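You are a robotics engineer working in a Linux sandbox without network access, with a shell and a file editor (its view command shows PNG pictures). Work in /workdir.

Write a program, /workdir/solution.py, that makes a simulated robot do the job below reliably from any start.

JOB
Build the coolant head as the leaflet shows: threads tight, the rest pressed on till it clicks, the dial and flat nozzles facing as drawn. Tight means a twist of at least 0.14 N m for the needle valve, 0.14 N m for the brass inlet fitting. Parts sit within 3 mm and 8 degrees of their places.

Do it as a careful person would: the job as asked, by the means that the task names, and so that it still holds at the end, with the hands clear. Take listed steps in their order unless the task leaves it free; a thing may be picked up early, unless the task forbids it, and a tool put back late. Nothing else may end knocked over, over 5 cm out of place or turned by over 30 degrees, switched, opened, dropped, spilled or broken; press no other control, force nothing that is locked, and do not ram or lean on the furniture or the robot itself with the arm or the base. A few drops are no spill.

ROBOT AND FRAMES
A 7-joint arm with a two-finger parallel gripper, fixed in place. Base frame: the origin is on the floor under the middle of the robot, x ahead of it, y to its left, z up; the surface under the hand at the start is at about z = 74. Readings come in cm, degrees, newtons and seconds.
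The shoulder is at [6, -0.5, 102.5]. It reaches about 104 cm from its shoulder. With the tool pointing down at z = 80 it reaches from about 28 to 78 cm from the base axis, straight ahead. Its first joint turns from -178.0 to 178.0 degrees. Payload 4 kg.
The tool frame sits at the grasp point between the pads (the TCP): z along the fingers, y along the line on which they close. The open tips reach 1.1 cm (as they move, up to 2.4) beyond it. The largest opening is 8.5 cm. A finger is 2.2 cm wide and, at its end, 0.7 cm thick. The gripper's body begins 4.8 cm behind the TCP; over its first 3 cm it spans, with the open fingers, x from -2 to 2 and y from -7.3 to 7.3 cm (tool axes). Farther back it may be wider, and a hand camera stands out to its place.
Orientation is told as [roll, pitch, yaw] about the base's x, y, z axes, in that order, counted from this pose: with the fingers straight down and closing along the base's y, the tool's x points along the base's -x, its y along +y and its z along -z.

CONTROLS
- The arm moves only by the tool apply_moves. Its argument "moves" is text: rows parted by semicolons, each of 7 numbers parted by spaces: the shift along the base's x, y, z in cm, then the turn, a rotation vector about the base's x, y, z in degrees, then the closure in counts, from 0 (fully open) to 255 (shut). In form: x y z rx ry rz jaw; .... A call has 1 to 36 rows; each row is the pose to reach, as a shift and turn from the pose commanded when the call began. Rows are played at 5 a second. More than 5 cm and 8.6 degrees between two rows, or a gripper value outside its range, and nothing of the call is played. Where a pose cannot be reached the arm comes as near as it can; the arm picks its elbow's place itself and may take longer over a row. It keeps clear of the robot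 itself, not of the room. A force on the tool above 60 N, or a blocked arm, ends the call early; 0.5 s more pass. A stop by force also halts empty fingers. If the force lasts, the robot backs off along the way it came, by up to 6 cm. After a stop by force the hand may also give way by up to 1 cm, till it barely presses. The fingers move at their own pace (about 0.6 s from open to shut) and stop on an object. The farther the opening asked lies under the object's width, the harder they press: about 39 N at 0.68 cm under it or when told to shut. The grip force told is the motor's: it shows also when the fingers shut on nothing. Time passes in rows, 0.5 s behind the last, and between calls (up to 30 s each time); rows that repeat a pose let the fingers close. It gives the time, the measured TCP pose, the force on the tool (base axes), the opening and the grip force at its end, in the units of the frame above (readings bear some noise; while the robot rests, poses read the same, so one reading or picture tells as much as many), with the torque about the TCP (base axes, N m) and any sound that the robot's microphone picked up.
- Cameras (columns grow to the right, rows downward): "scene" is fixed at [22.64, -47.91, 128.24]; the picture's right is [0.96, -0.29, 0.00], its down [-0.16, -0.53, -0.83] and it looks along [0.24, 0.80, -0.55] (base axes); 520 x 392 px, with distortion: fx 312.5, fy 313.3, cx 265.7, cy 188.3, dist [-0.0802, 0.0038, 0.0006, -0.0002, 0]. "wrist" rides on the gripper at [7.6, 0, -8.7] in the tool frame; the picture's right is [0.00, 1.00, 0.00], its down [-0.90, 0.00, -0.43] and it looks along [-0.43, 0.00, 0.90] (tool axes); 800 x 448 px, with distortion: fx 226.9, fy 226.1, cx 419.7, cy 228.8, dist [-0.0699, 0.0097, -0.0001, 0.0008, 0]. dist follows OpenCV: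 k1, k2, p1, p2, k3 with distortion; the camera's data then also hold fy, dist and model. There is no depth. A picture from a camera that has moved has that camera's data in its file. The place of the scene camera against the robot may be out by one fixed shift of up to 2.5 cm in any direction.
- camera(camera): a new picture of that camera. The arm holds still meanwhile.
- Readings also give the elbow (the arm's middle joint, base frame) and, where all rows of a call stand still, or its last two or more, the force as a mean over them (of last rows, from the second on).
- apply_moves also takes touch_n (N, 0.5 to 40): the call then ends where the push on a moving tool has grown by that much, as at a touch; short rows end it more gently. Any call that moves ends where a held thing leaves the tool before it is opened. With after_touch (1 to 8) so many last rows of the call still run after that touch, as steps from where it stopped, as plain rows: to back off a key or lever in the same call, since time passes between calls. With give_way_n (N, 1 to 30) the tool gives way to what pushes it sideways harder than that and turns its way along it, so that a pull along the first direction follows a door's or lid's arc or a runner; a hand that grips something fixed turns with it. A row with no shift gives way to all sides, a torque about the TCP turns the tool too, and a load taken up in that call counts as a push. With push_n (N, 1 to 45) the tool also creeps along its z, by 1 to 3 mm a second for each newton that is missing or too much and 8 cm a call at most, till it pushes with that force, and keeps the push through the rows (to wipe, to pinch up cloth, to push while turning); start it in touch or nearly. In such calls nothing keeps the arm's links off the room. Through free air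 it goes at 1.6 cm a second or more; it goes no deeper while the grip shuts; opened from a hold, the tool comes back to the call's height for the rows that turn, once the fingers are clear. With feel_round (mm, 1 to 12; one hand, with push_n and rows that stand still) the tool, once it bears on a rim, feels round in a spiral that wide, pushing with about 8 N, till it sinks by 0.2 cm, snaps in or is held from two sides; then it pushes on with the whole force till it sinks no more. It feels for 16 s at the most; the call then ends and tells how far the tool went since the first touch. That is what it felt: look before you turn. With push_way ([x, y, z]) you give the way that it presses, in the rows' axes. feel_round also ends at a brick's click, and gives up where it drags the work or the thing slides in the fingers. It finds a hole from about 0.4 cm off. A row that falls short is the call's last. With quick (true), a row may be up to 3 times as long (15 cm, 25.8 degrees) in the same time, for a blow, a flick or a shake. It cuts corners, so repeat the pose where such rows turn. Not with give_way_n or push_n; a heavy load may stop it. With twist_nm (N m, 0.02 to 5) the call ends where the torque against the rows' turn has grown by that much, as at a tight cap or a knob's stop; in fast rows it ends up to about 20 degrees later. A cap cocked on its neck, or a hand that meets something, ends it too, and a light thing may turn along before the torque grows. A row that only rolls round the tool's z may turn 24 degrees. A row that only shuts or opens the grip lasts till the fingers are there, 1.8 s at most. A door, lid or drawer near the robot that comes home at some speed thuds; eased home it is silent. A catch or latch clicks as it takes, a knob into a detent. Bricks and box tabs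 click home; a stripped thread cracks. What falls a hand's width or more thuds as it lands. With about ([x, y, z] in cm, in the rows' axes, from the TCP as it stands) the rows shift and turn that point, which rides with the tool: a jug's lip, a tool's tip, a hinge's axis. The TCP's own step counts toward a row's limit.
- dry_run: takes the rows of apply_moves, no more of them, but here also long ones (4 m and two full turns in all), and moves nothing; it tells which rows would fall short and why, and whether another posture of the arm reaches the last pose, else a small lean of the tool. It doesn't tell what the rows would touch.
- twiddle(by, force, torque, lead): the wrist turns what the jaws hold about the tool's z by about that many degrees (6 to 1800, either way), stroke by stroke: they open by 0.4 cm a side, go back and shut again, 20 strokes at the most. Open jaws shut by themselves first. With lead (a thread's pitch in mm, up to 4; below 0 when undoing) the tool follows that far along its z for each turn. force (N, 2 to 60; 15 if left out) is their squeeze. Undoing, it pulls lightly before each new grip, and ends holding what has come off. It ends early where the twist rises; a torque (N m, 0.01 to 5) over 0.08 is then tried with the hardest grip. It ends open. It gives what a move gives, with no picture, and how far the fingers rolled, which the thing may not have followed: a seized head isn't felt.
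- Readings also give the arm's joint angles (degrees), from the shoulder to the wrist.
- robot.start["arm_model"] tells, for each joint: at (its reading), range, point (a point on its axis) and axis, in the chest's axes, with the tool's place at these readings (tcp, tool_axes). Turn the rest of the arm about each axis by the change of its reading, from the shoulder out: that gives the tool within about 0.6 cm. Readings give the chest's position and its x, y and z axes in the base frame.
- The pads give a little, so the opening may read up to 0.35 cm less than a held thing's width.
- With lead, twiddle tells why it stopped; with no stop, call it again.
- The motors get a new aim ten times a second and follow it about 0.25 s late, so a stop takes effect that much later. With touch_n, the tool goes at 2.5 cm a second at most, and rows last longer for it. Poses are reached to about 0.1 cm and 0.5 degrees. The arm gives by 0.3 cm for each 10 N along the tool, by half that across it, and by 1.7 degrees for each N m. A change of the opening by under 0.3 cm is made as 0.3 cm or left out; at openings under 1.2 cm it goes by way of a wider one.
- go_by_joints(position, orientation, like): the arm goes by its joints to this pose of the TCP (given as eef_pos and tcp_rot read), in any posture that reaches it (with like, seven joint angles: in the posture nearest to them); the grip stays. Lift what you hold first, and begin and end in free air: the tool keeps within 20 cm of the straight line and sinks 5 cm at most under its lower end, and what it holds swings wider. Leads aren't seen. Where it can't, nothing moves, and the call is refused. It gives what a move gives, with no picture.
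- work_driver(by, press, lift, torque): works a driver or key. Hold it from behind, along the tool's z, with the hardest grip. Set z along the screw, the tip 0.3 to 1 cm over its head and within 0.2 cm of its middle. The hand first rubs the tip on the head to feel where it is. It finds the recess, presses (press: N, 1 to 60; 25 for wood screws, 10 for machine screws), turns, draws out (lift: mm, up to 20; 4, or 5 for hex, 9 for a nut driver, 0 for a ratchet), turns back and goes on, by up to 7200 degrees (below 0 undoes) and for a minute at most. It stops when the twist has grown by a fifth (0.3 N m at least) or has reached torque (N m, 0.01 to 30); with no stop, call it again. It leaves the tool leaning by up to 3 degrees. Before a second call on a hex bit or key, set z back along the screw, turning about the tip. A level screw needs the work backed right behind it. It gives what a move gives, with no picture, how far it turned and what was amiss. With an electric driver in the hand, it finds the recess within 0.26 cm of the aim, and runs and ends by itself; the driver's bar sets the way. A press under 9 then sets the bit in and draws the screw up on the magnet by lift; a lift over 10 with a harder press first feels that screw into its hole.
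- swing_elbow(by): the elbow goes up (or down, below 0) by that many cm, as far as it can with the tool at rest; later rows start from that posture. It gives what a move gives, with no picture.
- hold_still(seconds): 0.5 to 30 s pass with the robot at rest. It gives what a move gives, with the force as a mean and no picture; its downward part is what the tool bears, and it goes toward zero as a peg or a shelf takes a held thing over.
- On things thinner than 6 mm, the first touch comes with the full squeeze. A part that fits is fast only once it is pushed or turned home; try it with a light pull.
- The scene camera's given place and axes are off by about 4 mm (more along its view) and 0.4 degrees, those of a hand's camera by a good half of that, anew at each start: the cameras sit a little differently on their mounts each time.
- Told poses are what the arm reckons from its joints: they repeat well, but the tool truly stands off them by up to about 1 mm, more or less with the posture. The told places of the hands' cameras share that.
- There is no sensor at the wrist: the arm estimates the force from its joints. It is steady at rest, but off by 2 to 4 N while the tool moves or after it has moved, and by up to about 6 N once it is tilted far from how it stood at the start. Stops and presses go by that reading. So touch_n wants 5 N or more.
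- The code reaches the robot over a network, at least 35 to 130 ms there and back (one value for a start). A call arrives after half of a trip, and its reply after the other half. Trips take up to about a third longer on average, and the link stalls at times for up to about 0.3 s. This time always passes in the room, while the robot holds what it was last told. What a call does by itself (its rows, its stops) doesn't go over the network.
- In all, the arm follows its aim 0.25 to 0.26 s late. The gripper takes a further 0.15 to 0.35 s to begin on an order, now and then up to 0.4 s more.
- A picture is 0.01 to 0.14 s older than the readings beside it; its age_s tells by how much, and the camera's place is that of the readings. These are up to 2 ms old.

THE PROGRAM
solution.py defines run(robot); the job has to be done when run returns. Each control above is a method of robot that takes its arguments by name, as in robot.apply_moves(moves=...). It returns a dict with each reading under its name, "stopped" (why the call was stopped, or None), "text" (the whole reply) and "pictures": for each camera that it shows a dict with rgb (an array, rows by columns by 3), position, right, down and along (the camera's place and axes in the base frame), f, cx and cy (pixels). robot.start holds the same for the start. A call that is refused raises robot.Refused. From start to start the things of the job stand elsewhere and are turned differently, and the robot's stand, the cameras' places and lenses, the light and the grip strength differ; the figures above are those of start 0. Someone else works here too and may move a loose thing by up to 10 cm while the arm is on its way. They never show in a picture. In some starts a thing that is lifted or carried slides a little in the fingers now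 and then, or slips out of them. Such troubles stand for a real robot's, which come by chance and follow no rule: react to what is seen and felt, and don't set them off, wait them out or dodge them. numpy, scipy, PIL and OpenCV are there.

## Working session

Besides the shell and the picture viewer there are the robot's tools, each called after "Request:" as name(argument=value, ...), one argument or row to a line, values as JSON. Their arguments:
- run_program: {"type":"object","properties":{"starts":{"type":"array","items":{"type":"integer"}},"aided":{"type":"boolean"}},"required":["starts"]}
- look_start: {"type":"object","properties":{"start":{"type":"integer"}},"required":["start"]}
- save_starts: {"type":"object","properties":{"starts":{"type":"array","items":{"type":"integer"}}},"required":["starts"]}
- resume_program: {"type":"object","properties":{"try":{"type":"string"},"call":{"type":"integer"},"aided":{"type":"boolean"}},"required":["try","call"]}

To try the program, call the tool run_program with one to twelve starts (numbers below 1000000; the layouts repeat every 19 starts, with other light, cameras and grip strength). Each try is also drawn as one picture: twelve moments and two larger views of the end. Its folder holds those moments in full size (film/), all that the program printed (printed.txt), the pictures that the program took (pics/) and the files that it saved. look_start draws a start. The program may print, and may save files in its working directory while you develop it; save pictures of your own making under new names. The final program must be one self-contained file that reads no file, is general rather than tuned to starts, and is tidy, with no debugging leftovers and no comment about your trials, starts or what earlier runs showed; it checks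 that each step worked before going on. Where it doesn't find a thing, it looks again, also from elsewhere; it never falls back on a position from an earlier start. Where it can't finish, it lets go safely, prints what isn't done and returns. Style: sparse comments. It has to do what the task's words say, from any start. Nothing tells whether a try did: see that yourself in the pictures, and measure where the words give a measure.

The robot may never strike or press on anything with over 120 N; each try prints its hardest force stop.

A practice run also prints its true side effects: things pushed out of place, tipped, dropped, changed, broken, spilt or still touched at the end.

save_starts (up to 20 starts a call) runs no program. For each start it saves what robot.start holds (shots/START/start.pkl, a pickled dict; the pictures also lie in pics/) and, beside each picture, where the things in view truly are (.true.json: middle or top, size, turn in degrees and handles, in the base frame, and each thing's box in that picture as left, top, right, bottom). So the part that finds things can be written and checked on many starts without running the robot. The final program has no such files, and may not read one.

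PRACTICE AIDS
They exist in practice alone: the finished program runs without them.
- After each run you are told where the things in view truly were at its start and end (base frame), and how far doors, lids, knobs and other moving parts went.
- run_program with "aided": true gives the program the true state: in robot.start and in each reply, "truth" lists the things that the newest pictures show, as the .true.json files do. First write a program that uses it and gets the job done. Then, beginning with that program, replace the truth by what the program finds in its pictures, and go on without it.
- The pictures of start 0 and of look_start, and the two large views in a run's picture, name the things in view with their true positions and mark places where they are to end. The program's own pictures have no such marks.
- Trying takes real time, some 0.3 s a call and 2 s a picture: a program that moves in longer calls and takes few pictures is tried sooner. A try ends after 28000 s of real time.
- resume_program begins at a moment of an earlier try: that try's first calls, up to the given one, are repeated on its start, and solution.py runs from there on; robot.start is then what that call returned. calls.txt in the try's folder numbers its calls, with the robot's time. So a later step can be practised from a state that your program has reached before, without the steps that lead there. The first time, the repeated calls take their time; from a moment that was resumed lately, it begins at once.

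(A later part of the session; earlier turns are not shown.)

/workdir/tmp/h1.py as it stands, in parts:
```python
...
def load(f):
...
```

```bash
cd /workdir; cat dev/j1.py dev/lg.sh dev/ctx.sh dev/mk.sh; ls runs/026; ls runs/026/*47* | head -30; cat dev/dbg.py | head -60
```

```text
import traceback as _tb
def _name(a):
    return a.kind.name if isinstance(a,Part) else a.name if isinstance(a,Kind) else 'G(r%.1f c%.1f t%.0f w%.1f o%.1f sq%d)'%(a.risk,a.cost,angle(a.tool.R[:,2],-Z),a.width,a.opening,a.square) if isinstance(a,Grip) else ''
def _wrap(cls,name):
    f=getattr(cls,name)
    def g(self,*a,**k):
        log('>',name,*[_name(x) for x in a],'cpu %.0f'%_time.process_time())
        try: return f(self,*a,**k)
        except Trouble as e:
            log('!!',name,e); raise
    setattr(cls,name,g)
for _c,_ns in ((Hand,'take lay_down insert fasten back_off square_up'),(Scout,'survey take_stock find_again'),(Job,'move_aside make_room')):
    for _n in _ns.split(): _wrap(_c,_n)
_fit=fit; _last=[]
def fit(*a,**k):
    m=_fit(*a,**k); _last[:]=[m,a[0]]; _all.append(m); return m
_all=[]
_N=[0]
def _ov(view,kind,pose,size=160):
    uv=view.project(pose(kind.points)); c=(uv.min(0)+uv.max(0))/2; h=(uv.max(0)-uv.min(0)).max()/2+1.5*view.scale(pose.p); k=size/2/h
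    im=cv2.warpAffine(np.ascontiguousarray(view.rgb),np.array([[k,0,size/2-k*c[0]],[0,k,size/2-k*c[1]]]),(size,size),flags=cv2.INTER_CUBIC)
    for _,v in kind.pieces: cv2.polylines(im,[cv2.convexHull(np.round(((view.project(pose(v))-c)*k+size/2)*16).astype(np.int32))],True,(0,255,0),1,cv2.LINE_AA,4)
    return im
_OV=[]
def _keep(view,kind,pose,text):
    im=_ov(view,kind,pose); cv2.putText(im,'%d %s'%(len(_OV),text),(2,12),0,.42,(255,0,255),1); _OV.append(im)
    o=np.zeros(((len(_OV)+9)//10*160,1600,3),np.uint8)
    for k,i in enumerate(_OV): o[k//10*160:k//10*160+160,k%10*160:k%10*160+160]=i
    cv2.imwrite('fits.jpg',o[...,::-1])
_refit=Scout.refit
def _r(self,part):
    old=part.pose; _all.clear()
    try: _refit(self,part)
    finally:
        m=next((m for m in _all if m.pose is part.pose),max(_all,key=lambda m:m.likeness)); k=part.kind
        if len(_all)>2 or len(_all)==2 and _all[1].likeness>_all[0].likeness: log('  = leans',*['%.3f'%x.likeness for x in _all])
        log('  = refit',len(_OV),k.name,'like %.2f sight %.2f'%(m.likeness,m.sight),'mid',m.pose(k.middle),'moved',m.pose(k.mark)-old(k.mark),'turn %.1f'%turn_between(old.R,m.pose.R),'propped'*bool(part.propped))
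        _keep(_last[1][0].view,k,m.pose,'%.2f'%m.likeness)
Scout.refit=_r
_ih=Scout.in_hand
def _i(self,part):
    old=self.arm.pose*part.held; h=part.held
    try: return _ih(self,part)
    finally:
        import pickle; v=_last[1][0].view; e=v.eye; t=self.arm.pose
        pickle.dump(dict(png=cv2.imencode('.png',v.rgb)[1],told=(v.told.R,v.told.p),focal=v.focal,centre=v.centre,dist=v.dist,eye=(e.shift,e.turn,e.bench),tool=(t.R,t.p),gap=v.gap,kind=KIT.index(part.kind),held=(h.R,h.p),
            seat=(_SEAT[0].R,_SEAT[0].p),hidden=np.packbits(self.bench.clutter(v,part.kind,old(part.kind.points).mean(0),part))),open('hand%03d.pkl'%len(_OV),'wb'))
        m=_last[0]; d=m.pose.p-old.p
        log('  = inhand',len(_OV),part.kind.name,'like %.2f -> %.2f (%.2f)'%(Match(_last[1],old).likeness,m.likeness,_all[-2].likeness),'lat %.2f ax %.2f'%(d@self.arm.pose.R[:,1],d[2]),'turn %.1f'%turn_between(old.R,m.pose.R))
        _keep(_last[1][0].view,part.kind,m.pose,'hand %.2f'%m.likeness)
Scout.in_hand=_i
_ts=Scout.take_stock
def _t(self,views):
    r=_ts(self,views); log('  = stock',len(views),'missing',[k.name for k in r],'table %.2f'%self.bench.table,*['\n      %s %s %s'%(p.kind.name,p.middle,'propped'*bool(p.propped)) for p in self.bench.parts]); return r
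Scout.take_stock=_t
_push=Hand.push
def _p(self,force,**o):
    a=self.arm.pose.p; _push(self,force,**o); d=self.arm.pose.p-a; y=self.arm.pose.R[:,1]
    log('  = push',force,'feel'*len(o),'lat %.2f rad %.2f dz %.2f'%(d@y,d@np.cross(y,Z),d[2]),'CLICK'*self.arm.clicked,'held'*self.arm.said('held from two'),'Fz',self.arm.reply['contact_force'][2],
        'sunk %.2f'%(_SEAT[0].p[2]-(self.arm.pose*self.part.held).p[2]) if self.part else '')
_SEAT=[None]; _os=Hand.over_seat
def _o(self,seat): _SEAT[0]=seat; return _os(self,seat)
Hand.over_seat=_o
_lg=Hand.let_go
def _l(self,gap):
    e=(self.arm.pose*self.part.held).p
    if _SEAT[0] and apart(e,_SEAT[0].p)<1.5: log('  = letgo end',e-_SEAT[0].p)
    return _lg(self,gap)
Hand.let_go=_l
_br=Scout.brightness
def _b(self,g,v,side):
    r=_br(self,g,v,side); log('  = bright',side,'%.2f'%r); return r
Scout.brightness=_b
Hand.push=_p
_run=run
def run(robot):
    try: _run(Spy(robot))
    except Exception: log(_tb.format_exc()); print(_tb.format_exc()[-600:])
# usage: lg.sh RUNDIR [from] [to] : condensed log
grep -E "^>|^!!|^  =|left the tool|crack|thud|REFUSED|twidd|Error|out of reach" /workdir/runs/$1/log.txt | sed -E 's/ q( -?[0-9]+){7}//; s/the commanded pose.*//; s/ cpu [0-9]+//; s/\{[^}]*\}//; s/ t [0-9.]+ / /; s/the twist at the wrist rose.*/TIGHT/; s/fingers rolled/roll/; s/ F [-0-9. ]+gap/ gap/; s/it found no way there; nothing moved//; s/ mid \[[^]]*\]//; s/needle valve/valve/; s/ +/ /g' | grep -v "^> insert\|^> back_off\|roll: 9[0-9][0-9].0 strokes: 6$" | sed -n "${2:-1},${3:-999}p" | cut -c1-${4:-150}
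# usage: ctx.sh RUN pattern nth before after
L=/workdir/runs/$1/log.txt; n=$(grep -n "$2" $L | sed -n "${3:-1}p" | cut -d: -f1); sed -n "$((n-${4:-15})),$((n+${5:-3}))p" $L | sed -E 's/ q( -?[0-9]+){7}//; s/ cpu [0-9]+//; s/the commanded pose.*//; s/ t [0-9.]+ / /; s/stopped in row ([0-9]+): the force on the tool changed.*/TOUCH \1/; s/push_way.: .0, 0, -1.//; s/ +/ /g' | cut -c1-${6:-200}
cd /workdir; cat src/[a-z]_*.py dev/dbg.py dev/$1.py > solution.py; python3 -m py_compile solution.py; date +%T


np.set_printoptions(precision=2,suppress=True,linewidth=170)
import time as _time
_KNOWN=('t:','eef_pos','tcp_rot','contact_force','wrist_torque','finger_gap','grasp_force','joint','elbow','chest','mean force')
_LOG=[]
def log(*a):
    _LOG.append(' '.join(str(x) for x in a)); open('log.txt','a').write(_LOG[-1]+'\n')
class Spy:
    def __init__(s,robot): s.r=robot; s.start=robot.start; s.Refused=robot.Refused; s.n=0
    def __getattr__(s,name):
        f=getattr(s.r,name)
        def call(**kw):
            try: o=f(**kw)
            except s.Refused as e:
                s.n+=1; log('   #%d'%s.n,name,'REFUSED',str(e)[:200],np.array(kw.get('position',0)),np.round(kw.get('like',0))); raise
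            s.n+=1
            if 'eef_pos' not in o: log('   #%d'%s.n,name); return o
            ex=[l[:110] for l in o['text'].split('\n') if not l.startswith(_KNOWN)]
            arg={k:v for k,v in kw.items() if k not in('moves','position','orientation','like')}
            if 'moves' in kw: r=kw['moves'].split(';'); arg='%dr [%s] %s'%(len(r),' '.join('%g'%round(float(v),2) for v in r[-1].split()),arg or '')
            if 'like' in kw: arg='dq %d'%np.abs(np.array(kw['like'])-o['joint angles']).max()
            log('   #%d'%s.n,name[:5],arg,'t',o['t'],'p',*o['eef_pos'],'q',*[round(v) for v in o['joint angles']],'F',*[round(v,1) for v in o.get('mean force',o['contact_force'])],'gap',o['finger_gap'],*ex)
            return o
        return call
_ci=Chain.__init__
def _c(self,start,tool):
    _ci(self,start,tool); self.tool=Pose(np.eye(3),np.zeros(3))
    p,R=self.forward(np.radians(start['joint angles'])[None])[:2]
    _ci(self,start,Pose(R[0],p[0]).inv()*tool)
Chain.__init__=_cls: cannot access 'runs/026': No such file or directory
ls: cannot access 'runs/026/*47*': No such file or directory
```

```bash
cd /workdir; ls runs | tail -15; ls runs/026_47 2>/dev/null | head; for r in runs/026*; do echo $r; grep -c "" $r/log.txt; done
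```

```text
020_start42
020_start43
021_start43
022_start43
023_start43
024_start44
024_start45
024_start46
025_start45
026_start47
026_start48
026_start49
026_start50
026_start51
026_start52
runs/026_start47
818
runs/026_start48
1090
runs/026_start49
735
runs/026_start50
893
runs/026_start51
947
runs/026_start52
905
```

```bash
cd /workdir; for r in 024_start44 024_start45 026_start47 026_start48 026_start49 026_start50 026_start51 026_start52; do echo "== $r"; sh dev/lg.sh $r | awk '/^> take (stub|stopper|short|medium|long|pressure)/{p=1} /^> take (needle|round|flat|fan|inlet|valve)/{p=0} p' | grep -E "^> take|inhand|push|letgo|!!" | cut -c1-120; done
```

```text
== 024_start44
> take stopper G(r0.0 c0.0 t0 w3.1 o5.5 sq0)
> take stopper G(r0.0 c1.3 t51 w2.0 o4.4 sq1)
 = inhand 23 stopper like 0.93 -> 0.95 lat 0.20 ax 0.04 turn 4.5
 = push 10 feel lat -0.07 rad -0.14 dz -0.76 Fz 6.1 sunk 1.16
 = letgo end [-0.05 -0.03 -1.16]
 = push 30 lat 0.07 rad -0.16 dz -0.90 CLICK Fz 30.9 
> take pressure gauge G(r0.0 c1.3 t38 w4.2 o6.6 sq1)
 = inhand 26 pressure gauge like 0.97 -> 0.98 lat -0.03 ax 0.11 turn 0.4
 = push 10 feel lat 0.02 rad 0.07 dz -1.41 Fz 5.7 sunk 1.54
 = letgo end [ 0.17 -0.15 -1.54]
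 = push 30 lat -0.01 rad 0.02 dz -0.13 CLICK Fz 30.4 
> take stub hose G(r0.0 c1.8 t28 w2.0 o4.4 sq1)
 = inhand 29 stub hose like 0.92 -> 0.95 lat 0.05 ax -0.09 turn 0.8
 = letgo end [-0.01 -0.02 -1.14]
 = push 30 lat 0.09 rad -0.05 dz -0.21 CLICK Fz 30.1 
> take short hose G(r0.0 c0.1 t15 w2.0 o4.4 sq1)
 = inhand 32 short hose like 0.91 -> 0.92 lat -0.11 ax 0.01 turn 0.7
 = push 10 feel lat 0.06 rad -0.08 dz -1.35 held Fz -0.1 sunk 1.56
 = push 30 lat -0.00 rad -0.03 dz -0.16 CLICK Fz 31.1 sunk 1.72
 = letgo end [ 0.12 0.08 -1.72]
> take medium hose G(r0.0 c0.1 t0 w2.0 o4.4 sq1)
 = inhand 34 medium hose like 0.90 -> 0.96 lat 0.18 ax -0.39 turn 0.1
 = push 10 feel lat -0.26 rad 0.55 dz -1.53 held Fz 2.1 sunk 2.05
 = push 30 lat 0.07 rad 0.01 dz -0.12 CLICK Fz 30.1 sunk 2.17
 = letgo end [ 0.42 0.42 -2.17]
> take long hose G(r0.0 c0.1 t0 w2.0 o4.4 sq1)
 = inhand 36 long hose like 0.89 -> 0.97 lat 0.20 ax -0.22 turn 0.0
 = push 30 lat -0.07 rad 0.25 dz -0.14 CLICK Fz 29.3 sunk 1.73
 = letgo end [ 0.33 0.27 -1.73]
== 024_start45
> take stopper G(r0.0 c1.3 t45 w2.0 o4.4 sq0)
> take stopper G(r0.0 c1.3 t51 w2.0 o4.4 sq1)
!! take the stopper is not where it was
> take stopper G(r0.0 c1.3 t45 w2.0 o4.4 sq0)
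> take stopper G(r0.0 c1.3 t51 w2.0 o4.4 sq1)
!! take the stopper is not where it was
> take stopper G(r0.0 c1.3 t45 w2.0 o4.4 sq0)
!! take the fingers missed the stopper
> take stopper G(r0.0 c1.3 t45 w2.0 o4.4 sq0)
> take stopper G(r0.0 c1.3 t51 w2.0 o4.4 sq1)
!! take the stopper is not where it was
> take stopper G(r0.0 c1.5 t28 w2.0 o4.4 sq1)
 = inhand 30 stopper like 0.95 -> 0.96 lat 0.09 ax 0.03 turn 0.8
 = letgo end [ 0.03 0.03 -1.06]
 = push 30 lat 0.07 rad -0.04 dz -0.25 CLICK Fz 30.8 
> take pressure gauge G(r0.5 c0.1 t20 w1.5 o3.9 sq0)
> take pressure gauge G(r0.0 c1.5 t64 w4.2 o6.6 sq1)
 = inhand 34 pressure gauge like 0.93 -> 0.96 lat -0.08 ax 0.29 turn 1.3
 = push 10 feel lat 0.12 rad 0.12 dz -1.33 Fz 3.6 sunk 1.23
 = letgo end [-0.1 -0.02 -1.23]
 = push 30 lat -0.02 rad 0.03 dz -0.14 CLICK Fz 31.6 
> take stub hose G(r0.0 c0.0 t0 w6.8 o8.5 sq0)
> take stub hose G(r0.0 c1.3 t51 w2.0 o4.4 sq1)
 = inhand 38 stub hose like 0.93 -> 0.96 lat -0.10 ax 0.16 turn 1.5
 = push 10 feel lat -0.00 rad -0.04 dz -1.21 held Fz 0.5 sunk 1.49
 = letgo end [-0.05 -0.02 -1.49]
 = push 30 lat 0.06 rad -0.00 dz -0.16 CLICK Fz 29.6 
> take short hose G(r0.0 c0.1 t15 w2.0 o4.4 sq1)
 = inhand 41 short hose like 0.89 -> 0.93 lat -0.06 ax -0.36 turn 0.0
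 = push 10 feel lat -0.07 rad 0.43 dz -1.47 held Fz 1.6 sunk 1.90
 = push 30 lat 0.11 rad -0.16 dz -0.21 CLICK Fz 29.7 sunk 2.10
 = letgo end [ 0.06 -0.18 -2.1 ]
> take medium hose G(r0.0 c0.1 t0 w2.0 o4.4 sq1)
 = inhand 43 medium hose like 0.94 -> 0.97 lat -0.07 ax -0.08 turn 0.2
 = push 30 lat 0.06 rad -0.14 dz -0.14 CLICK Fz 30.7 sunk 1.74
 = letgo end [ 0.29 0.01 -1.74]
> take long hose G(r0.0 c0.1 t0 w2.0 o4.4 sq1)
 = inhand 45 long hose like 0.92 -> 0.98 lat 0.24 ax -0.04 turn 0.4
 = push 30 lat 0.09 rad 0.21 dz -0.11 CLICK Fz 30.1 sunk 1.70
 = letgo end [ 0.39 0.05 -1.7 ]
== 026_start47
> take stopper G(r0.0 c0.0 t0 w3.1 o5.5 sq0)
> take stopper G(r0.0 c1.2 t51 w2.0 o4.4 sq1)
 = inhand 19 stopper like 0.93 -> 0.97 (0.98) lat -0.01 ax -0.30 turn 0.1
 = letgo end [ 0. 0. -0.87]
 = push 30 lat 0.05 rad -0.04 dz -0.14 CLICK Fz 28.9 
> take pressure gauge G(r0.0 c1.1 t51 w4.2 o6.6 sq1)
 = inhand 22 pressure gauge like 0.94 -> 0.99 (0.99) lat 0.33 ax 0.14 turn 2.8
 = letgo end [ 0.02 -0.07 -1.38]
 = push 30 lat 0.03 rad -0.01 dz -0.12 CLICK Fz 30.1 
> take stub hose G(r0.0 c1.4 t51 w2.0 o4.4 sq1)
 = inhand 25 stub hose like 0.95 -> 0.96 (0.96) lat -0.01 ax -0.02 turn 0.5
 = push 10 feel lat -0.02 rad 0.46 dz -1.34 held Fz 0.9 sunk 1.42
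 = letgo end [-0.25 0.4 -1.42]
 = push 30 lat -0.08 rad -0.00 dz -0.09 CLICK Fz 30.2 
> take short hose G(r0.0 c0.1 t15 w2.0 o4.4 sq1)
 = inhand 28 short hose like 0.90 -> 0.95 (0.95) lat 0.07 ax -0.10 turn 0.5
 = push 10 feel lat 0.14 rad 0.00 dz -1.34 Fz 8.6 sunk 1.34
 = push 30 lat -0.05 rad 0.03 dz -0.12 CLICK Fz 29.5 sunk 1.46
 = letgo end [ 0.16 -0.07 -1.46]
> take medium hose G(r0.0 c0.1 t15 w2.0 o4.4 sq1)
 = inhand 30 medium hose like 0.93 -> 0.97 (0.97) lat 0.01 ax 0.04 turn 0.7
 = push 30 lat -0.02 rad -0.09 dz -0.16 CLICK Fz 30.7 sunk 1.71
 = letgo end [ 0.22 -0.04 -1.71]
> take long hose G(r0.0 c0.1 t15 w2.0 o4.4 sq1)
 = inhand 32 long hose like 0.91 -> 0.97 (0.97) lat 0.14 ax -0.02 turn 0.1
 = push 30 lat 0.02 rad -0.11 dz -0.14 CLICK Fz 29.5 sunk 1.69
 = letgo end [ 0.35 -0.14 -1.69]
== 026_start48
> take stopper G(r0.4 c0.7 t52 w3.1 o5.5 sq0)
!! lay_down the hand was stopped on its way
> take stopper G(r0.0 c1.3 t45 w2.0 o4.4 sq0)
> take stopper G(r0.0 c1.3 t51 w2.0 o4.4 sq1)
 = inhand 22 stopper like 0.79 -> 0.95 (0.95) lat -0.04 ax -0.43 turn 0.1
 = push 10 feel lat 0.14 rad 0.23 dz -1.60 held Fz 3.4 sunk 1.60
!! insert the stopper did not go into its seat
!! lay_down the hand was stopped on its way
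> take stopper G(r0.0 c0.0 t0 w3.1 o5.5 sq0)
> take stopper G(r0.0 c1.3 t51 w2.0 o4.4 sq1)
 = inhand 25 stopper like 0.87 -> 0.93 (0.95) lat 0.04 ax -0.30 turn 2.2
 = push 10 feel lat 0.15 rad 0.76 dz -0.40 Fz 5.3 sunk 0.52
!! insert the stopper did not go into its seat
> take stopper G(r0.0 c1.3 t51 w2.0 o4.4 sq1)
 = inhand 27 stopper like 0.90 -> 0.93 (0.95) lat 0.01 ax -0.24 turn 1.6
 = push 10 feel lat 0.08 rad 0.02 dz -1.27 held Fz 1.4 sunk 1.24
 = letgo end [-0.08 0.11 -1.24]
 = push 30 lat -0.05 rad -0.00 dz -0.25 CLICK Fz 29.9 
> take pressure gauge G(r0.0 c0.0 t0 w7.1 o8.5 sq0)
> take pressure gauge G(r0.0 c1.6 t51 w4.2 o6.6 sq1)
 = inhand 31 pressure gauge like 0.96 -> 0.98 (0.98) lat 0.24 ax 0.02 turn 1.4
 = letgo end [ 0.09 -0.01 -1.2 ]
 = push 30 lat 0.01 rad 0.02 dz -0.14 CLICK Fz 28.8 
> take stub hose G(r0.0 c1.4 t45 w2.0 o4.4 sq1)
 = inhand 34 stub hose like 0.95 -> 0.96 (0.96) lat 0.11 ax -0.03 turn 1.1
 = push 10 feel lat 0.12 rad 0.61 dz -0.66 held Fz -0.1 sunk 0.67
!! insert the stub hose did not go into its seat
> take stub hose G(r0.0 c1.3 t51 w2.0 o4.4 sq1)
 = inhand 36 stub hose like 0.94 -> 0.94 (0.95) lat -0.02 ax -0.03 turn 0.3
 = push 10 feel lat 0.85 rad 0.76 dz -0.15 Fz 8.9 sunk 0.20
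!! insert the stub hose did not go into its seat
> take stub hose G(r0.0 c1.3 t51 w2.0 o4.4 sq1)
 = inhand 38 stub hose like 0.84 -> 0.94 (0.94) lat 0.01 ax -0.31 turn 0.4
 = push 10 feel lat 0.12 rad 0.16 dz -1.55 held Fz 2.9 sunk 1.60
 = letgo end [-0.22 0.29 -1.6 ]
 = push 30 lat -0.07 rad 0.01 dz -0.14 CLICK Fz 30.3 
> take short hose G(r0.0 c0.1 t15 w2.0 o4.4 sq1)
 = inhand 41 short hose like 0.90 -> 0.96 (0.96) lat 0.11 ax 0.22 turn 0.3
 = push 30 lat 0.03 rad -0.09 dz -0.15 CLICK Fz 28.4 sunk 1.71
 = letgo end [ 0.21 0.09 -1.71]
> take medium hose G(r0.0 c0.1 t0 w2.0 o4.4 sq1)
 = inhand 43 medium hose like 0.96 -> 0.97 (0.97) lat -0.08 ax 0.08 turn 0.3
 = push 10 feel lat -0.06 rad 0.10 dz -1.43 held Fz 1.6 sunk 1.56
 = push 30 lat -0.03 rad 0.07 dz -0.13 CLICK Fz 30.2 sunk 1.69
 = letgo end [ 0.11 0.12 -1.69]
> take long hose G(r0.0 c0.1 t0 w2.0 o4.4 sq1)
 = inhand 45 long hose like 0.95 -> 0.97 (0.97) lat -0.12 ax 0.09 turn 0.3
 = push 30 lat 0.12 rad 0.13 dz -0.18 CLICK Fz 28.6 sunk 1.74
 = letgo end [ 0.28 0.09 -1.74]
== 026_start49
> take stopper G(r0.0 c1.3 t51 w2.0 o4.4 sq1)
 = inhand 16 stopper like 0.94 -> 0.95 (0.96) lat -0.03 ax -0.05 turn 0.3
 = letgo end [-0.02 0.09 -0.99]
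 = push 30 lat -0.05 rad -0.10 dz -0.43 CLICK Fz 29.2 
> take pressure gauge G(r0.0 c1.2 t57 w4.2 o6.6 sq1)
 = inhand 19 pressure gauge like 0.95 -> 0.96 (0.96) lat 0.20 ax 0.08 turn 1.6
 = letgo end [ 0.01 -0.05 -1.31]
 = push 30 lat 0.03 rad 0.08 dz -0.12 CLICK Fz 29.9 
> take stub hose G(r1.4 c0.0 t0 w2.0 o4.4 sq0)
!! take there is no clear way for the hand
> take stub hose G(r1.4 c0.0 t0 w2.0 o4.4 sq0)
!! take there is no clear way for the hand
> take stub hose G(r1.5 c0.1 t20 w2.0 o4.4 sq0)
> take stub hose G(r0.0 c1.3 t51 w2.0 o4.4 sq1)
 = inhand 23 stub hose like 0.96 -> 0.96 (0.96) lat 0.05 ax 0.00 turn 0.5
 = push 10 feel lat -0.07 rad 0.24 dz -1.42 held Fz 2.6 sunk 1.54
 = letgo end [-0.16 0.2 -1.54]
 = push 30 lat -0.06 rad -0.00 dz -0.15 CLICK Fz 30.7 
> take short hose G(r0.0 c0.1 t15 w2.0 o4.4 sq1)
 = inhand 26 short hose like 0.92 -> 0.96 (0.96) lat 0.09 ax 0.13 turn 0.2
 = push 30 lat 0.06 rad -0.06 dz -0.17 CLICK Fz 29.2 sunk 1.74
 = letgo end [ 0.23 0.04 -1.74]
> take medium hose G(r0.0 c0.1 t0 w2.0 o4.4 sq1)
 = inhand 28 medium hose like 0.97 -> 0.97 (0.98) lat -0.04 ax 0.17 turn 0.2
 = push 10 feel lat -0.54 rad -0.25 dz -1.41 Fz 6.8 sunk 1.66
 = push 30 lat 0.21 rad 0.07 dz -0.16 CLICK Fz 29.9 sunk 1.83
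 = letgo end [-0.05 0.03 -1.83]
> take long hose G(r0.0 c0.1 t0 w2.0 o4.4 sq1)
 = inhand 30 long hose like 0.96 -> 0.98 (0.98) lat -0.17 ax 0.01 turn 0.5
 = push 30 lat 0.03 rad 0.15 dz -0.15 CLICK Fz 30.3 sunk 1.75
 = letgo end [ 0.3 -0.03 -1.75]
== 026_start50
> take stopper G(r0.0 c1.3 t51 w2.0 o4.4 sq1)
 = inhand 21 stopper like 0.94 -> 0.95 (0.96) lat 0.02 ax -0.13 turn 2.4
 = push 10 feel lat -0.01 rad 0.04 dz -0.25 Fz 11.4 sunk 0.23
!! insert the stopper did not go into its seat
> take stopper G(r0.0 c1.3 t51 w2.0 o4.4 sq1)
 = inhand 23 stopper like 0.92 -> 0.94 (0.95) lat -0.06 ax -0.08 turn 1.4
 = push 10 feel lat -0.13 rad -0.01 dz -0.93 Fz 7.6 sunk 1.16
 = letgo end [-0.01 0.1 -1.16]
 = push 30 lat -0.04 rad -0.16 dz -0.92 CLICK Fz 30.0 
> take pressure gauge G(r0.1 c1.3 t45 w4.2 o6.6 sq1)
 = inhand 26 pressure gauge like 0.96 -> 0.98 (0.98) lat 0.13 ax 0.10 turn 1.0
 = letgo end [ 0.02 -0.02 -1.47]
 = push 30 lat 0.01 rad 0.02 dz -0.12 CLICK Fz 28.8 
> take stub hose G(r0.6 c1.9 t28 w2.0 o3.6 sq1)
 = inhand 29 stub hose like 0.95 -> 0.96 (0.96) lat 0.05 ax 0.08 turn 0.5
 = push 10 feel lat 0.00 rad 0.13 dz -1.39 held Fz 4.2 sunk 1.40
 = letgo end [-0.22 0.19 -1.4 ]
 = push 30 lat -0.07 rad -0.02 dz -0.15 CLICK Fz 31.1 
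> take short hose G(r0.0 c0.1 t15 w2.0 o4.4 sq1)
 = inhand 32 short hose like 0.93 -> 0.97 (0.97) lat 0.16 ax 0.09 turn 0.4
 = push 30 lat 0.01 rad -0.01 dz -0.14 CLICK Fz 28.4 sunk 1.67
 = letgo end [ 0.21 0.05 -1.67]
> take medium hose G(r0.0 c0.1 t0 w2.0 o4.4 sq1)
 = inhand 34 medium hose like 0.92 -> 0.95 (0.95) lat -0.01 ax 0.07 turn 0.7
 = push 30 lat -0.02 rad -0.16 dz -0.17 CLICK Fz 29.7 sunk 1.71
 = letgo end [ 0.28 0.2 -1.71]
> take long hose G(r0.0 c0.1 t0 w2.0 o4.4 sq1)
 = inhand 36 long hose like 0.97 -> 0.97 (0.97) lat -0.05 ax 0.02 turn 0.1
 = push 30 lat 0.03 rad 0.08 dz -0.16 CLICK Fz 29.4 sunk 1.73
 = letgo end [ 0.32 0.15 -1.73]
== 026_start51
> take stopper G(r2.1 c0.0 t0 w3.3 o5.7 sq0)
> take stopper G(r0.0 c1.3 t51 w2.0 o4.4 sq1)
 = inhand 22 stopper like 0.90 -> 0.91 (0.92) lat -0.03 ax 0.02 turn 2.3
 = push 10 feel lat 0.04 rad -0.06 dz -0.84 held Fz 1.7 sunk 1.13
 = letgo end [-0.09 -0.09 -1.13]
 = push 30 lat 0.10 rad -0.13 dz -0.65 CLICK Fz 23.2 
> take pressure gauge G(r0.0 c1.5 t38 w4.2 o6.6 sq1)
 = inhand 25 pressure gauge like 0.90 -> 0.91 (0.91) lat 0.15 ax 0.05 turn 1.5
 = push 10 feel lat 0.09 rad -0.12 dz -1.48 Fz 7.9 sunk 1.46
 = letgo end [-0.04 -0.01 -1.46]
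 = push 30 lat 0.02 rad -0.05 dz -0.15 CLICK Fz 28.7 
> take stub hose G(r0.0 c0.0 t0 w6.8 o8.5 sq0)
!! lay_down the hand was stopped on its way
> take stub hose G(r2.1 c0.1 t20 w2.0 o3.6 sq0)
> take stub hose G(r0.0 c1.3 t51 w2.0 o4.4 sq1)
 = inhand 30 stub hose like 0.92 -> 0.94 (0.94) lat -0.02 ax 0.14 turn 0.4
 = push 10 feel lat -0.07 rad 0.67 dz -0.16 Fz 6.0 sunk 0.42
!! insert the stub hose did not go into its seat
> take stub hose G(r0.0 c1.3 t51 w2.0 o4.4 sq1)
 = inhand 32 stub hose like 0.94 -> 0.95 (0.95) lat -0.00 ax 0.07 turn 0.5
 = push 10 feel lat 0.17 rad 0.23 dz -1.28 held Fz 0.5 sunk 1.38
 = letgo end [-0.24 0.29 -1.38]
 = push 30 lat 0.07 rad 0.03 dz -0.15 CLICK Fz 29.0 
> take short hose G(r0.0 c0.1 t15 w2.0 o4.4 sq1)
 = inhand 35 short hose like 0.88 -> 0.92 (0.93) lat 0.03 ax -0.39 turn 0.7
 = push 10 feel lat -0.15 rad 0.25 dz -1.47 held Fz 0.6 sunk 1.99
 = push 30 lat 0.03 rad -0.09 dz -0.15 CLICK Fz 32.2 sunk 2.13
 = letgo end [ 0.21 -0.07 -2.13]
> take medium hose G(r0.0 c0.1 t0 w2.0 o4.4 sq1)
 = inhand 37 medium hose like 0.93 -> 0.98 (0.98) lat 0.15 ax 0.02 turn 0.1
 = push 10 feel lat 0.43 rad -0.30 dz -1.52 held Fz 1.6 sunk 1.59
 = push 30 lat -0.17 rad 0.13 dz -0.13 CLICK Fz 28.8 sunk 1.72
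 = letgo end [-0.1 -0.08 -1.72]
> take long hose G(r0.0 c0.1 t0 w2.0 o4.4 sq1)
 = inhand 39 long hose like 0.95 -> 0.96 (0.96) lat -0.03 ax -0.08 turn 0.0
 = push 30 lat 0.01 rad -0.19 dz -0.19 CLICK Fz 29.3 sunk 1.71
 = letgo end [ 0.42 0.04 -1.71]
== 026_start52
> take stopper G(r0.4 c1.5 t28 w2.0 o4.4 sq1)
!! take the stopper is not where it was
> take stopper G(r0.4 c0.1 t20 w3.1 o5.5 sq0)
> take stopper G(r0.0 c1.3 t51 w2.0 o4.4 sq1)
 = inhand 20 stopper like 0.93 -> 0.95 (0.96) lat 0.13 ax -0.02 turn 0.4
 = push 10 feel lat 0.07 rad 0.16 dz -1.03 held Fz -2.2 sunk 1.14
 = letgo end [ 0.05 0.21 -1.14]
 = push 30 lat -0.07 rad -0.01 dz -0.11 CLICK Fz 29.1 
> take pressure gauge G(r0.0 c1.6 t28 w4.2 o6.6 sq1)
 = inhand 23 pressure gauge like 0.90 -> 0.95 (0.94) lat 0.49 ax 0.11 turn 4.9
 = push 10 feel lat 0.25 rad -0.37 dz -1.06 held Fz -3.5 sunk 1.12
 = letgo end [-0.16 -0.22 -1.12]
 = push 30 lat 0.01 rad 0.02 dz -0.14 CLICK Fz 30.3 
> take stub hose G(r0.0 c1.6 t45 w2.0 o4.4 sq1)
 = inhand 26 stub hose like 0.91 -> 0.94 (0.94) lat 0.11 ax 0.06 turn 0.4
 = push 10 feel lat -0.07 rad 0.94 dz -0.64 held Fz -0.5 sunk 0.74
!! insert the stub hose did not go into its seat
!! lay_down the hand was stopped on its way
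> take stub hose G(r0.0 c1.3 t51 w2.0 o4.4 sq1)
 = inhand 28 stub hose like 0.91 -> 0.95 (0.96) lat 0.04 ax 0.04 turn 1.3
 = push 10 feel lat -0.08 rad 0.79 dz -0.14 Fz 7.4 sunk 0.24
!! insert the stub hose did not go into its seat
!! lay_down the hand was stopped on its way
> take_stock 
> take_stock 
!! find_again the stub hose is nowhere to be seen
> take_stock 
!! find_again the stub hose is nowhere to be seen
> take_stock 
!! find_again the stub hose is nowhere to be seen
> take_stock 
!! find_again the stub hose is nowhere to be seen
> take_stock 
> take stub hose G(r4.4 c0.9 t62 w6.8 o8.5 sq0)
!! take there is no clear way for the hand
```

```bash
cd /workdir; ls shots | head -30; python3 - <<'E'
import json,glob
f=sorted(glob.glob('shots/*/pics/*scene.true.json'))[3]
d=json.load(open(f)); print(f)
print(json.dumps(d)[:1500])
E
cat dev/lib.py | head -60; ls dev tmp | head -100
```

```text
0
1
10
11
12
13
14
15
16
17
18
2
3
4
5
6
7
8
9
shots/11/pics/000_scene.true.json
{"time_s": 0.0, "things": [{"name": "needle valve", "centre": [63.3, 22.2, 75.1], "size": [2.6, 2.6, 4.2], "yaw": 155.0, "tilt": 76, "foot_top_z": [73.1, 77.1], "box": [223, 189, 233, 207]}, {"name": "needle valve", "centre": [74.8, 16.5, 75.1], "size": [2.6, 2.6, 4.2], "yaw": 87.0, "tilt": 76, "foot_top_z": [73.1, 77.1], "box": [196, 161, 212, 174]}, {"name": "needle valve", "centre": [67.6, 6.8, 75.1], "size": [2.6, 2.6, 4.2], "yaw": 136.0, "tilt": 74, "foot_top_z": [73.3, 76.9], "box": [236, 146, 246, 161]}, {"name": "needle valve", "centre": [72.1, 46.1, 75.1], "size": [2.6, 2.6, 4.2], "yaw": 40.0, "tilt": 76, "foot_top_z": [73.1, 77.1], "box": [133, 260, 150, 275]}, {"name": "brass inlet fitting", "centre": [48.3, 35.2, 75.2], "size": [2.4, 2.8, 5.2], "yaw": 93.0, "tilt": 90, "foot_top_z": [74.0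, 76.4], "box": [249, 257, 266, 281]}, {"name": "black stopper", "centre": [41.1, 48.5, 75.0], "size": [2.0, 2.0, 3.1], "yaw": -10.0, "tilt": 90, "foot_top_z": [74.0, 76.0], "box": [252, 341, 269, 359]}, {"name": "pressure gauge", "centre": [41.2, -17.7, 75.1], "size": [4.2, 2.2, 7.1], "yaw": 14.0, "tilt": 90, "foot_top_z": [74.0, 76.2], "box": [343, 120, 357, 139]}, {"name": "stub coolant hose", "centre": [73.6, -8.2, 75.0], "size": [2.1, 2.1, 6.8], "yaw": -52.0, "tilt": 91, "foot_top_z": [73.9, 76.2], "box": [245, 113, 252, 127]}, {"name": "short coolant hose", "centre": [66.0, -8.4, 79.6], "size": [2.1, 2.1, 9.7], "yaw": -90.0, "tilt": 0, "foot_top_z": [74.8, 84.5], "box": [266
import glob,json,sys,pickle,time
for f in sorted(glob.glob('/workdir/src/[a-z]_*.py')): exec(compile(open(f).read(),f,'exec'))
np.set_printoptions(precision=2,suppress=True,linewidth=170)
CT=np.array([[0,1,0],[-.9029,0,-.4299],[-.4299,0,.9029]]).T
def loadpic(path):
    p=json.load(open(path+'.json')); p['rgb']=cv2.imread(path+'.png')[...,::-1].copy(); return p
def loadview(path,eye,gap=8.5):
    p=loadpic(path)
    R=Rotation.from_matrix(np.array([p[k] for k in ('right','down','along')]).T@CT.T).as_matrix()
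    return View(p,eye,Pose(R,np.array(p['position'])-R@LENS),gap)
def save(path,rgb): cv2.imwrite(path,np.ascontiguousarray(rgb[...,::-1]))
def mont(ims,c):
    h,w=max(i.shape[0] for i in ims),max(i.shape[1] for i in ims)
    r=(len(ims)+c-1)//c
    o=np.zeros((r*h,c*w,3),np.uint8)
    for k,i in enumerate(ims):
        o[k//c*h:k//c*h+i.shape[0],k%c*w:k%c*w+i.shape[1]]=i
    return o
def overlay(view,kind,pose,size=320,pad=1.0,rgb=None):
    uv=view.project(pose(kind.points)); c=(uv.min(0)+uv.max(0))/2; h=(uv.max(0)-uv.min(0)).max()/2+pad*view.scale(pose.p); k=size/2/h
    M=np.array([[k,0,size/2-k*c[0]],[0,k,size/2-k*c[1]]])
    im=cv2.warpAffine(view.rgb if rgb is None else rgb,M,(size,size),flags=cv2.INTER_CUBIC)
    for _,v in kind.pieces:
        cv2.polylines(im,[cv2.convexHull(np.round(((view.project(pose(v))-c)*k+size/2)*16).astype(np.int32))],True,(0,255,0),1,cv2.LINE_AA,4)
    return im
def truth(s):
    T={}
    for c in ('scene','wrist'):
        for t in json.load(open(f'/workdir/shots/{s%19}/pics/000_{c}.true.json'))['things']: T[(t['name'],tuple(t['centre']))]=t
    return list(T.values())
def folder(n): return [d for d in sorted(glob.glob(f'/workdir/runs/01[567]_start{n}'))][-1]
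class Dummy:
    class Refused(Exception): pass
    def __init__(s,n): s.start=pickle.load(open(f'/workdir/shots/{n%19}/start.pkl','rb'))
def survey_views(n,job):
    F=[f[:-4] for f in sorted(glob.glob(folder(n)+'/pics/*_wrist.png')) if not f.split('/')[-1].startswith('000')]
    return [loadview(f,job.arm.eye) for f in F]
def tname(kind): return {'inlet fitting':'inlet','stopper':'stopper'}.get(kind.name,kind.name.replace(' hose',' coolant hose'))
def restore(n):
    job=Job(Dummy(n)); b=job.bench; d=pickle.load(open(f'/workdir/tmp/b{n}.pkl','rb')); e=job.arm.eye
    e.shift,e.turn,e.bench=d['eye']; b.floor=d['floor'].astype(np.float32); b.usable=d['usable']; b.table=d['table']; b.manifold=Pose(*d['man'])
    b.fixtures=[([MANIFOLD,VALVE_BLOCK,HOSE_BLOCK][i],Pose(R,p)) for i,R,p in d['fix']]
    b.parts=[Part(KIT[i],Pose(R,p),pr) for i,R,p,pr in d['parts']]
    return job
def tint(view):
    pal=np.array([[255,0,0],[220,220,0],[255,130,0],[0,80,255],[160,0,200],[255,255,255],[50,50,50]],np.float32)
    return np.clip(view.maps@pal,0,255).astype(np.uint8)
def topmap(b,k=0.4):
    h=b.relief().heights-b.table
    im=cv2.applyColorMap(np.clip(h/30*255,0,255).astype(np.uint8),cv2.COLORMAP_JET)[...,::-1].copy()
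    im[h<-1]=(90,90,90); im[(h<-1)&b.usable]=(200,190,170)
    for p in b.others():
        a,c=[tuple(int(v) for v in b.cells(p.pose(Z*z))[::-1]) for z in (p.kind.length,0)]
        cv2.circle(im,c,4,(255,0,255),-1)
    for r in (50,70,90): cv2.circle(im,(750,750),int(r/CELL),(0,0,0),1)
    im=im[750:1500,150:1400][::-1,::-1]
    return cv2.resize(im,None,fx=k,fy=k,interpolation=cv2.INTER_AREA)
def replay_survey(d,n=None):
    s=int(d.split('start')[-1]); d='/workdir/runs/'+d; job=Job(Dummy(s)); b=job.bench
    n=n or int(re.search(r'stock (\d+)',open(d+'/log.txt').read())[1])
dev:
base.py
cam.py
ctx.sh
dbg.py
e1.py
e10.py
e11.py
e2.py
e3.py
e4.py
e5.py
e6.py
e7.py
e8.py
e9.py
ed.py
j1.py
last.sh
lg.sh
lib.py
mk.sh
ov.py
slips.py
xp.py

tmp:
b19.pkl
b20.pkl
b21.pkl
b22.pkl
b23.pkl
b24.pkl
b25.pkl
b26.pkl
b27.pkl
b28.pkl
b29.pkl
b30.pkl
b31.pkl
b32.pkl
b33.pkl
b34.pkl
b35.pkl
b36.pkl
b37.pkl
d1.py
d2.py
d3.py
d4.py
d5.py
e.py
f1.py
g1.py
h1.py
h2.py
m1.py
m2.py
m3.py
m4.py
m5.py
mont.py
n1.py
o1.txt
o2.txt
p1.py
p2.py
p3.py
r1.py
r2.py
r3.py
s1.py
scene0.png
scene18.png
scene9.png
t1.py
t2.py
t3.py
t4.py
tt.py
v.png
v2.png
wrist0.png
wrist12.png
wrist18.png
wrist6.png
ws.py
```

```bash
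cd /workdir; sh dev/ctx.sh 026_start52 "inhand 26" 1 12 14; echo; sh dev/ctx.sh 026_start52 "inhand 28" 1 2 12;  echo; sh dev/ctx.sh 026_start50 "inhand 21" 1 2 10
```

```text
 #377 apply 9r [0 0 -4.5 0 0 0 125] {'touch_n': 8} p 38.82 4.52 76.69 F -0.6 1.2 -1.8 gap 4.4
 #378 apply 3r [0 0 0 0 0 0 255] p 38.82 4.52 76.71 F -0.7 1.2 -1.8 gap 2.08
 #379 apply 4r [0 0 4.5 0 0 0 255] p 38.79 4.47 81.24 F -1.7 1.3 -1.3 gap 2.08
> insert 
 #380 apply 2r [-0.07 -0.03 2.04 -0.02 0.14 -0 255] p 38.84 4.47 83.23 F 0.0 2.3 -2.1 gap 2.08
 #381 go_by dq 0 p 42.03 4.87 83.76 F -0.4 1.0 -2.2 gap 2.08
 #382 go_by dq 0 p 45.23 5.68 84.76 F -1.9 0.7 -2.0 gap 2.08
 #383 go_by dq 0 p 48.47 7.03 86.25 F -0.8 0.9 -1.2 gap 2.08
 #384 go_by dq 0 p 51.57 8.93 88.28 F -0.5 1.6 -2.7 gap 2.08
 #385 go_by dq 1 p 54.24 11.39 90.82 F -0.7 1.7 -1.4 gap 2.08
 #386 apply 4r [0 -0 -7 0 0 0 255] p 54.18 11.38 83.75 F -1.2 1.0 -1.0 gap 2.08
 #387 camera
 = inhand 26 stub hose like 0.91 -> 0.94 (0.94) lat 0.11 ax 0.06 turn 0.4
 #388 apply 4r [0.14 0.04 -1.9 -0.1 0.36 0.27 255] {'touch_n': 8} p 54.35 11.44 81.93 F -0.7 1.7 -1.5 gap 2.08
 #389 apply 1r [0.01 -0.02 -0.2 0 0 0 255] p 54.34 11.36 81.72 F -0.6 1.5 -1.2 gap 2.08
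 #390 apply 8r [0 0 -1.58 0 0 0 255] {'touch_n': 6} p 54.35 11.39 81.19 F -0.6 1.3 0.0 gap 2.08 TOUCH 6
 #391 apply 12r [0 0 0 0 0 0 255] {'push_n': 10, ', 'feel_round': 5} p 54.12 12.3 80.55 F -1.6 1.5 6.7 gap 2.08 the tool went since the first touch: [-0.23, 0.93, -0.65] stopped in row 12: it sank and
 = push 10 feel lat -0.07 rad 0.94 dz -0.64 held Fz -0.5 sunk 0.74
!! insert the stub hose did not go into its seat
> back_off
 #392 apply 4r [0 0 4.5 0 0 0 255] p 54.08 12.33 85.03 F -2.1 2.3 -1.4 gap 2.08
> lay_down
 #393 apply 2r [-0.04 0.03 3.98 -0.1 -0.03 0 255] p 54.08 12.31 89.02 F -1.0 1.0 -2.4 gap 2.08
 #394 go_by dq 0 p 51.79 20.02 86.32 F -0.9 1.2 -1.8 gap 2.08
 #395 go_by dq 0 p 47.89 27.23 84.08 F -1.1 1.4 -2.7 gap 2.08
 #396 go_by dq 25 p 45.74 30.16 83.37 F -1.7 2.8 -1.1 gap 0.0 stopped: the held thing left the tool; 
!! lay_down the hand was stopped on its way

 #424 apply 6r [0 0 -10 0 0 0 255] p 54.6 11.71 83.87 F -0.6 2.1 -1.1 gap 2.08
 #425 camera
 = inhand 28 stub hose like 0.91 -> 0.95 (0.96) lat 0.04 ax 0.04 turn 1.3
 #426 apply 4r [0.12 0.07 -1.9 -0.67 1.16 -0.17 255] {'touch_n': 8} p 54.68 11.75 82.02 F -0.4 0.8 -0.8 gap 2.08
 #427 apply 1r [0.03 -0.02 -0.19 0 0 0 255] p 54.72 11.73 81.8 F -0.4 0.9 -0.3 gap 2.08
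 #428 apply 9r [0 0 -1.6 0 0 0 255] {'touch_n': 6} p 54.69 11.71 81.32 F -1.3 1.2 0.2 gap 2.08 TOUCH 6
 #429 apply 12r [0 0 0 0 0 0 255] {'push_n': 10, ', 'feel_round': 5} p 54.34 12.42 81.18 F -1.5 0.7 7.2 gap 2.04 the tool went since the first touch: [-0.38, 0.69, -0.15]
 = push 10 feel lat -0.08 rad 0.79 dz -0.14 Fz 7.4 sunk 0.24
!! insert the stub hose did not go into its seat
> back_off
 #430 apply 4r [0 0 4.5 0 0 0 255] p 54.48 12.34 85.28 F -1.7 1.5 -1.6 gap 2.04
> lay_down
 #431 apply 2r [0.14 -0.08 3.6 -0.48 -0.37 -0.26 255] p 54.6 12.29 88.86 F -1.8 1.4 -0.1 gap 2.04
 #432 go_by dq 0 p 51.48 22.39 85.55 F -2.1 1.1 -0.2 gap 2.04
 #433 go_by dq 0 p 46.18 31.46 83.21 F -1.9 0.8 -0.5 gap 2.04

 #349 apply 4r [0 -0 -7 0 0 0 255] p 48.77 9.77 83.64 F 1.8 -2.9 0.9 gap 2.01
 #350 camera
 = inhand 21 stopper like 0.94 -> 0.95 (0.96) lat 0.02 ax -0.13 turn 2.4
 #351 apply 4r [-0.13 0.04 -1.91 -0.62 -2.3 -0.02 255] {'touch_n': 8} p 48.68 9.88 81.73 F 2.1 -3.3 1.0 gap 2.01
 #352 apply 1r [0.03 -0.02 -0.17 0 0 0 255] p 48.68 9.86 81.6 F 2.7 -3.9 0.8 gap 2.01
 #353 apply 7r [0 0 -1.29 0 0 0 255] {'touch_n': 6} p 48.73 9.81 81.14 F 3.1 -3.1 0.3 gap 2.01 TOUCH 6
 #354 apply 12r [0 0 0 0 0 0 255] {'push_n': 10, ', 'feel_round': 5} p 48.76 9.84 80.89 F 1.6 -1.3 8.5 gap 1.95 the tool went since the first touch: [0.04, 0.02, -0.25]
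 = push 10 feel lat -0.01 rad 0.04 dz -0.25 Fz 11.4 sunk 0.23
!! insert the stopper did not go into its seat
> back_off
 #355 apply 4r [0 0 4.5 0 0 0 255] p 48.8 9.17 84.86 F 2.0 -2.8 0.1 gap 1.95
> lay_down
 #356 go_by dq 0 p 37.09 18.97 82.54 F 1.2 -1.5 0.8 gap 1.95
```

```bash
cd /workdir; cat dev/slips.py; python3 dev/slips.py 'runs/02[0-6]*' | cut -c1-170 | head -50
```

```text
import sys,re,glob,numpy as np
for f in sorted(sum([glob.glob(f'/workdir/runs/{d}/log.txt') for d in sys.argv[1:]],[])):
    L=open(f).read().split('\n'); part=None; takes=0; prev=None
    for i,l in enumerate(L):
        if l.startswith('> take '): part=l[7:].split('  ')[0]; g=re.search(r'G\(.*\)',l)[0]; takes+=1
        if l.startswith('> ') : phase=l.split()[1]
        m=re.search(r' t ([\d.]+) p (\S+) (\S+) (\S+) ',l)
        if m:
            cur=np.array(m.groups(),float)
            if 'left the tool' in l:
                nx=next((x for x in L[i:] if x.startswith('  = refit') and part in x and float(re.search(r'like (\S+)',x)[1])>.7),None)
                mid=np.array(re.search(r'mid \[(.*?)\]',nx)[1].split(),float) if nx else np.zeros(3)
                print(f.split('/')[-2],takes,part,g,phase,l.split()[1],'at',cur[1:],'moved %.0f'%np.linalg.norm(cur[1:]-prev[1:]),'found',mid,'d %.0f'%np.linalg.norm(mid[:2]-cur[1:3]))
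            prev=cur
```

```bash
cd /workdir; python3 dev/slips.py '01[89]*' '02[0-6]*' | sed -E 's/_start/ /; s/G\(r[0-9.]+ c[0-9.]+ //; s/ +/ /g' | cut -c1-170 | head -50; grep -n "no clear way" -B8 runs/026_start47/log.txt | sed -E 's/ cpu [0-9]+//; s/ +/ /g' | cut -c1-190 | head -40
```

```text
019 19 2 needle valve t31 w2.6 o5.0 sq1) insert go_by at [63.68 28.26 82.43] moved 3 found [67. 20.25 75.05] d 9
019 19 7 needle valve t45 w2.6 o5.0 sq1) insert go_by at [42.31 31.25 80.95] moved 3 found [42.66 29.06 75.99] d 2
019 19 11 stopper t20 w3.1 o5.5 sq0) lay_down apply at [43.62 31.89 79.43] moved 2 found [42.15 29.41 74.89] d 3
020 39 21 needle nozzle t57 w2.1 o4.5 sq1) insert apply at [ 36.82 28.75 105.96] moved 25 found [23.89 30.02 74.68] d 13
020 39 24 needle nozzle t57 w2.1 o4.5 sq1) insert go_by at [ 31.99 64.03 109.52] moved 46 found [30.69 60. 74.68] d 4
026 48 10 stopper t52 w3.1 o5.5 sq0) lay_down go_by at [40.46 38.51 84.66] moved 14 found [42.52 38.98 75.47] d 2
026 48 12 stopper t51 w2.0 o4.4 sq1) lay_down go_by at [43.27 26.59 84.54] moved 9 found [32.68 24.3 74.92] d 11
026 48 28 fan nozzle t0 w4.0 o6.4 sq0) take apply at [66.23 21.06 80.25] moved 3 found [66.44 22.13 74.75] d 1
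026 50 3 needle valve t45 w2.6 o3.7 sq1) take apply at [49.4 65.87 81.24] moved 4 found [61.15 41.88 75.08] d 27
026 50 5 needle valve t45 w2.6 o5.0 sq1) insert go_by at [42.15 30.98 84.09] moved 2 found [40.42 33.75 75.08] d 3
026 50 19 round nozzle t20 w2.1 o4.5 sq0) lay_down apply at [35.85 40.17 88.36] moved 18 found [45.29 37.85 74.82] d 10
026 51 13 stub hose t0 w6.8 o8.5 sq0) lay_down apply at [ 58.06 -30.11 105.38] moved 27 found [ 67.18 -17. 74.89] d 16
026 52 12 stub hose t45 w2.0 o4.4 sq1) lay_down go_by at [45.74 30.16 83.37] moved 4 found [22.89 60.64 74.91] d 38
026 52 13 stub hose t51 w2.0 o4.4 sq1) lay_down go_by at [40.99 37.19 82.02] moved 8 found [0. 0. 0.] d 55
564- #451 camera
565- = refit 33 needle nozzle like 0.95 sight 0.87 mid [ 63.59 -12.13 74.63] moved [-0.12 -0.01 0. ] turn 0.6 propped
566- #452 apply 3r [0 0 0 0 0 0 163] t 1296.6 p 63.78 -12.13 81.38 q -13 68 2 36 -4 96 -6 F -0.1 -2.6 0.1 gap 3.09
567- #453 apply 1r [-0.12 -0.02 0 0 -0 -0.55 163] t 1297.4 p 63.68 -12.23 81.4 q -13 68 2 36 -4 96 -7 F 0.6 -1.9 -0.3 gap 3.09
568- #454 apply 9r [0 0 -4.5 0 0 0 163] {'touch_n': 8} t 1299.8 p 63.68 -12.18 76.83 q -14 71 0 38 -3 91 -7 F 0.4 0.1 1.0 gap 3.09
569- #455 apply 3r [0 0 0 0 0 0 255] t 1301.4 p 63.68 -12.18 76.84 q -14 71 0 38 -3 91 -7 F 0.4 0.2 1.0 gap 2.04
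570- #456 apply 4r [0 0 4.5 0 0 0 255] t 1302.8 p 63.67 -12.19 81.37 q -14 68 0 36 -3 96 -7 F -1.0 -0.2 -0.1 gap 2.04
571-> lay_down
572:!! lay_down there is no clear way for the hand
573-> back_off
574- #457 apply 4r [0 0 4.5 0 0 0 255] t 1304.3 p 63.69 -12.14 85.89 q -13 66 0 33 -3 101 -8 F 1.6 0.2 -1.3 gap 2.04
575-> lay_down
576:!! lay_down there is no clear way for the hand
577-> back_off
578- #458 apply 4r [0 0 4.5 0 0 0 255] t 1305.8 p 63.66 -12.15 90.39 q -13 65 0 27 -3 108 -8 F -0.2 -0.4 -0.7 gap 2.04
579-> lay_down
580:!! lay_down there is no clear way for the hand
```

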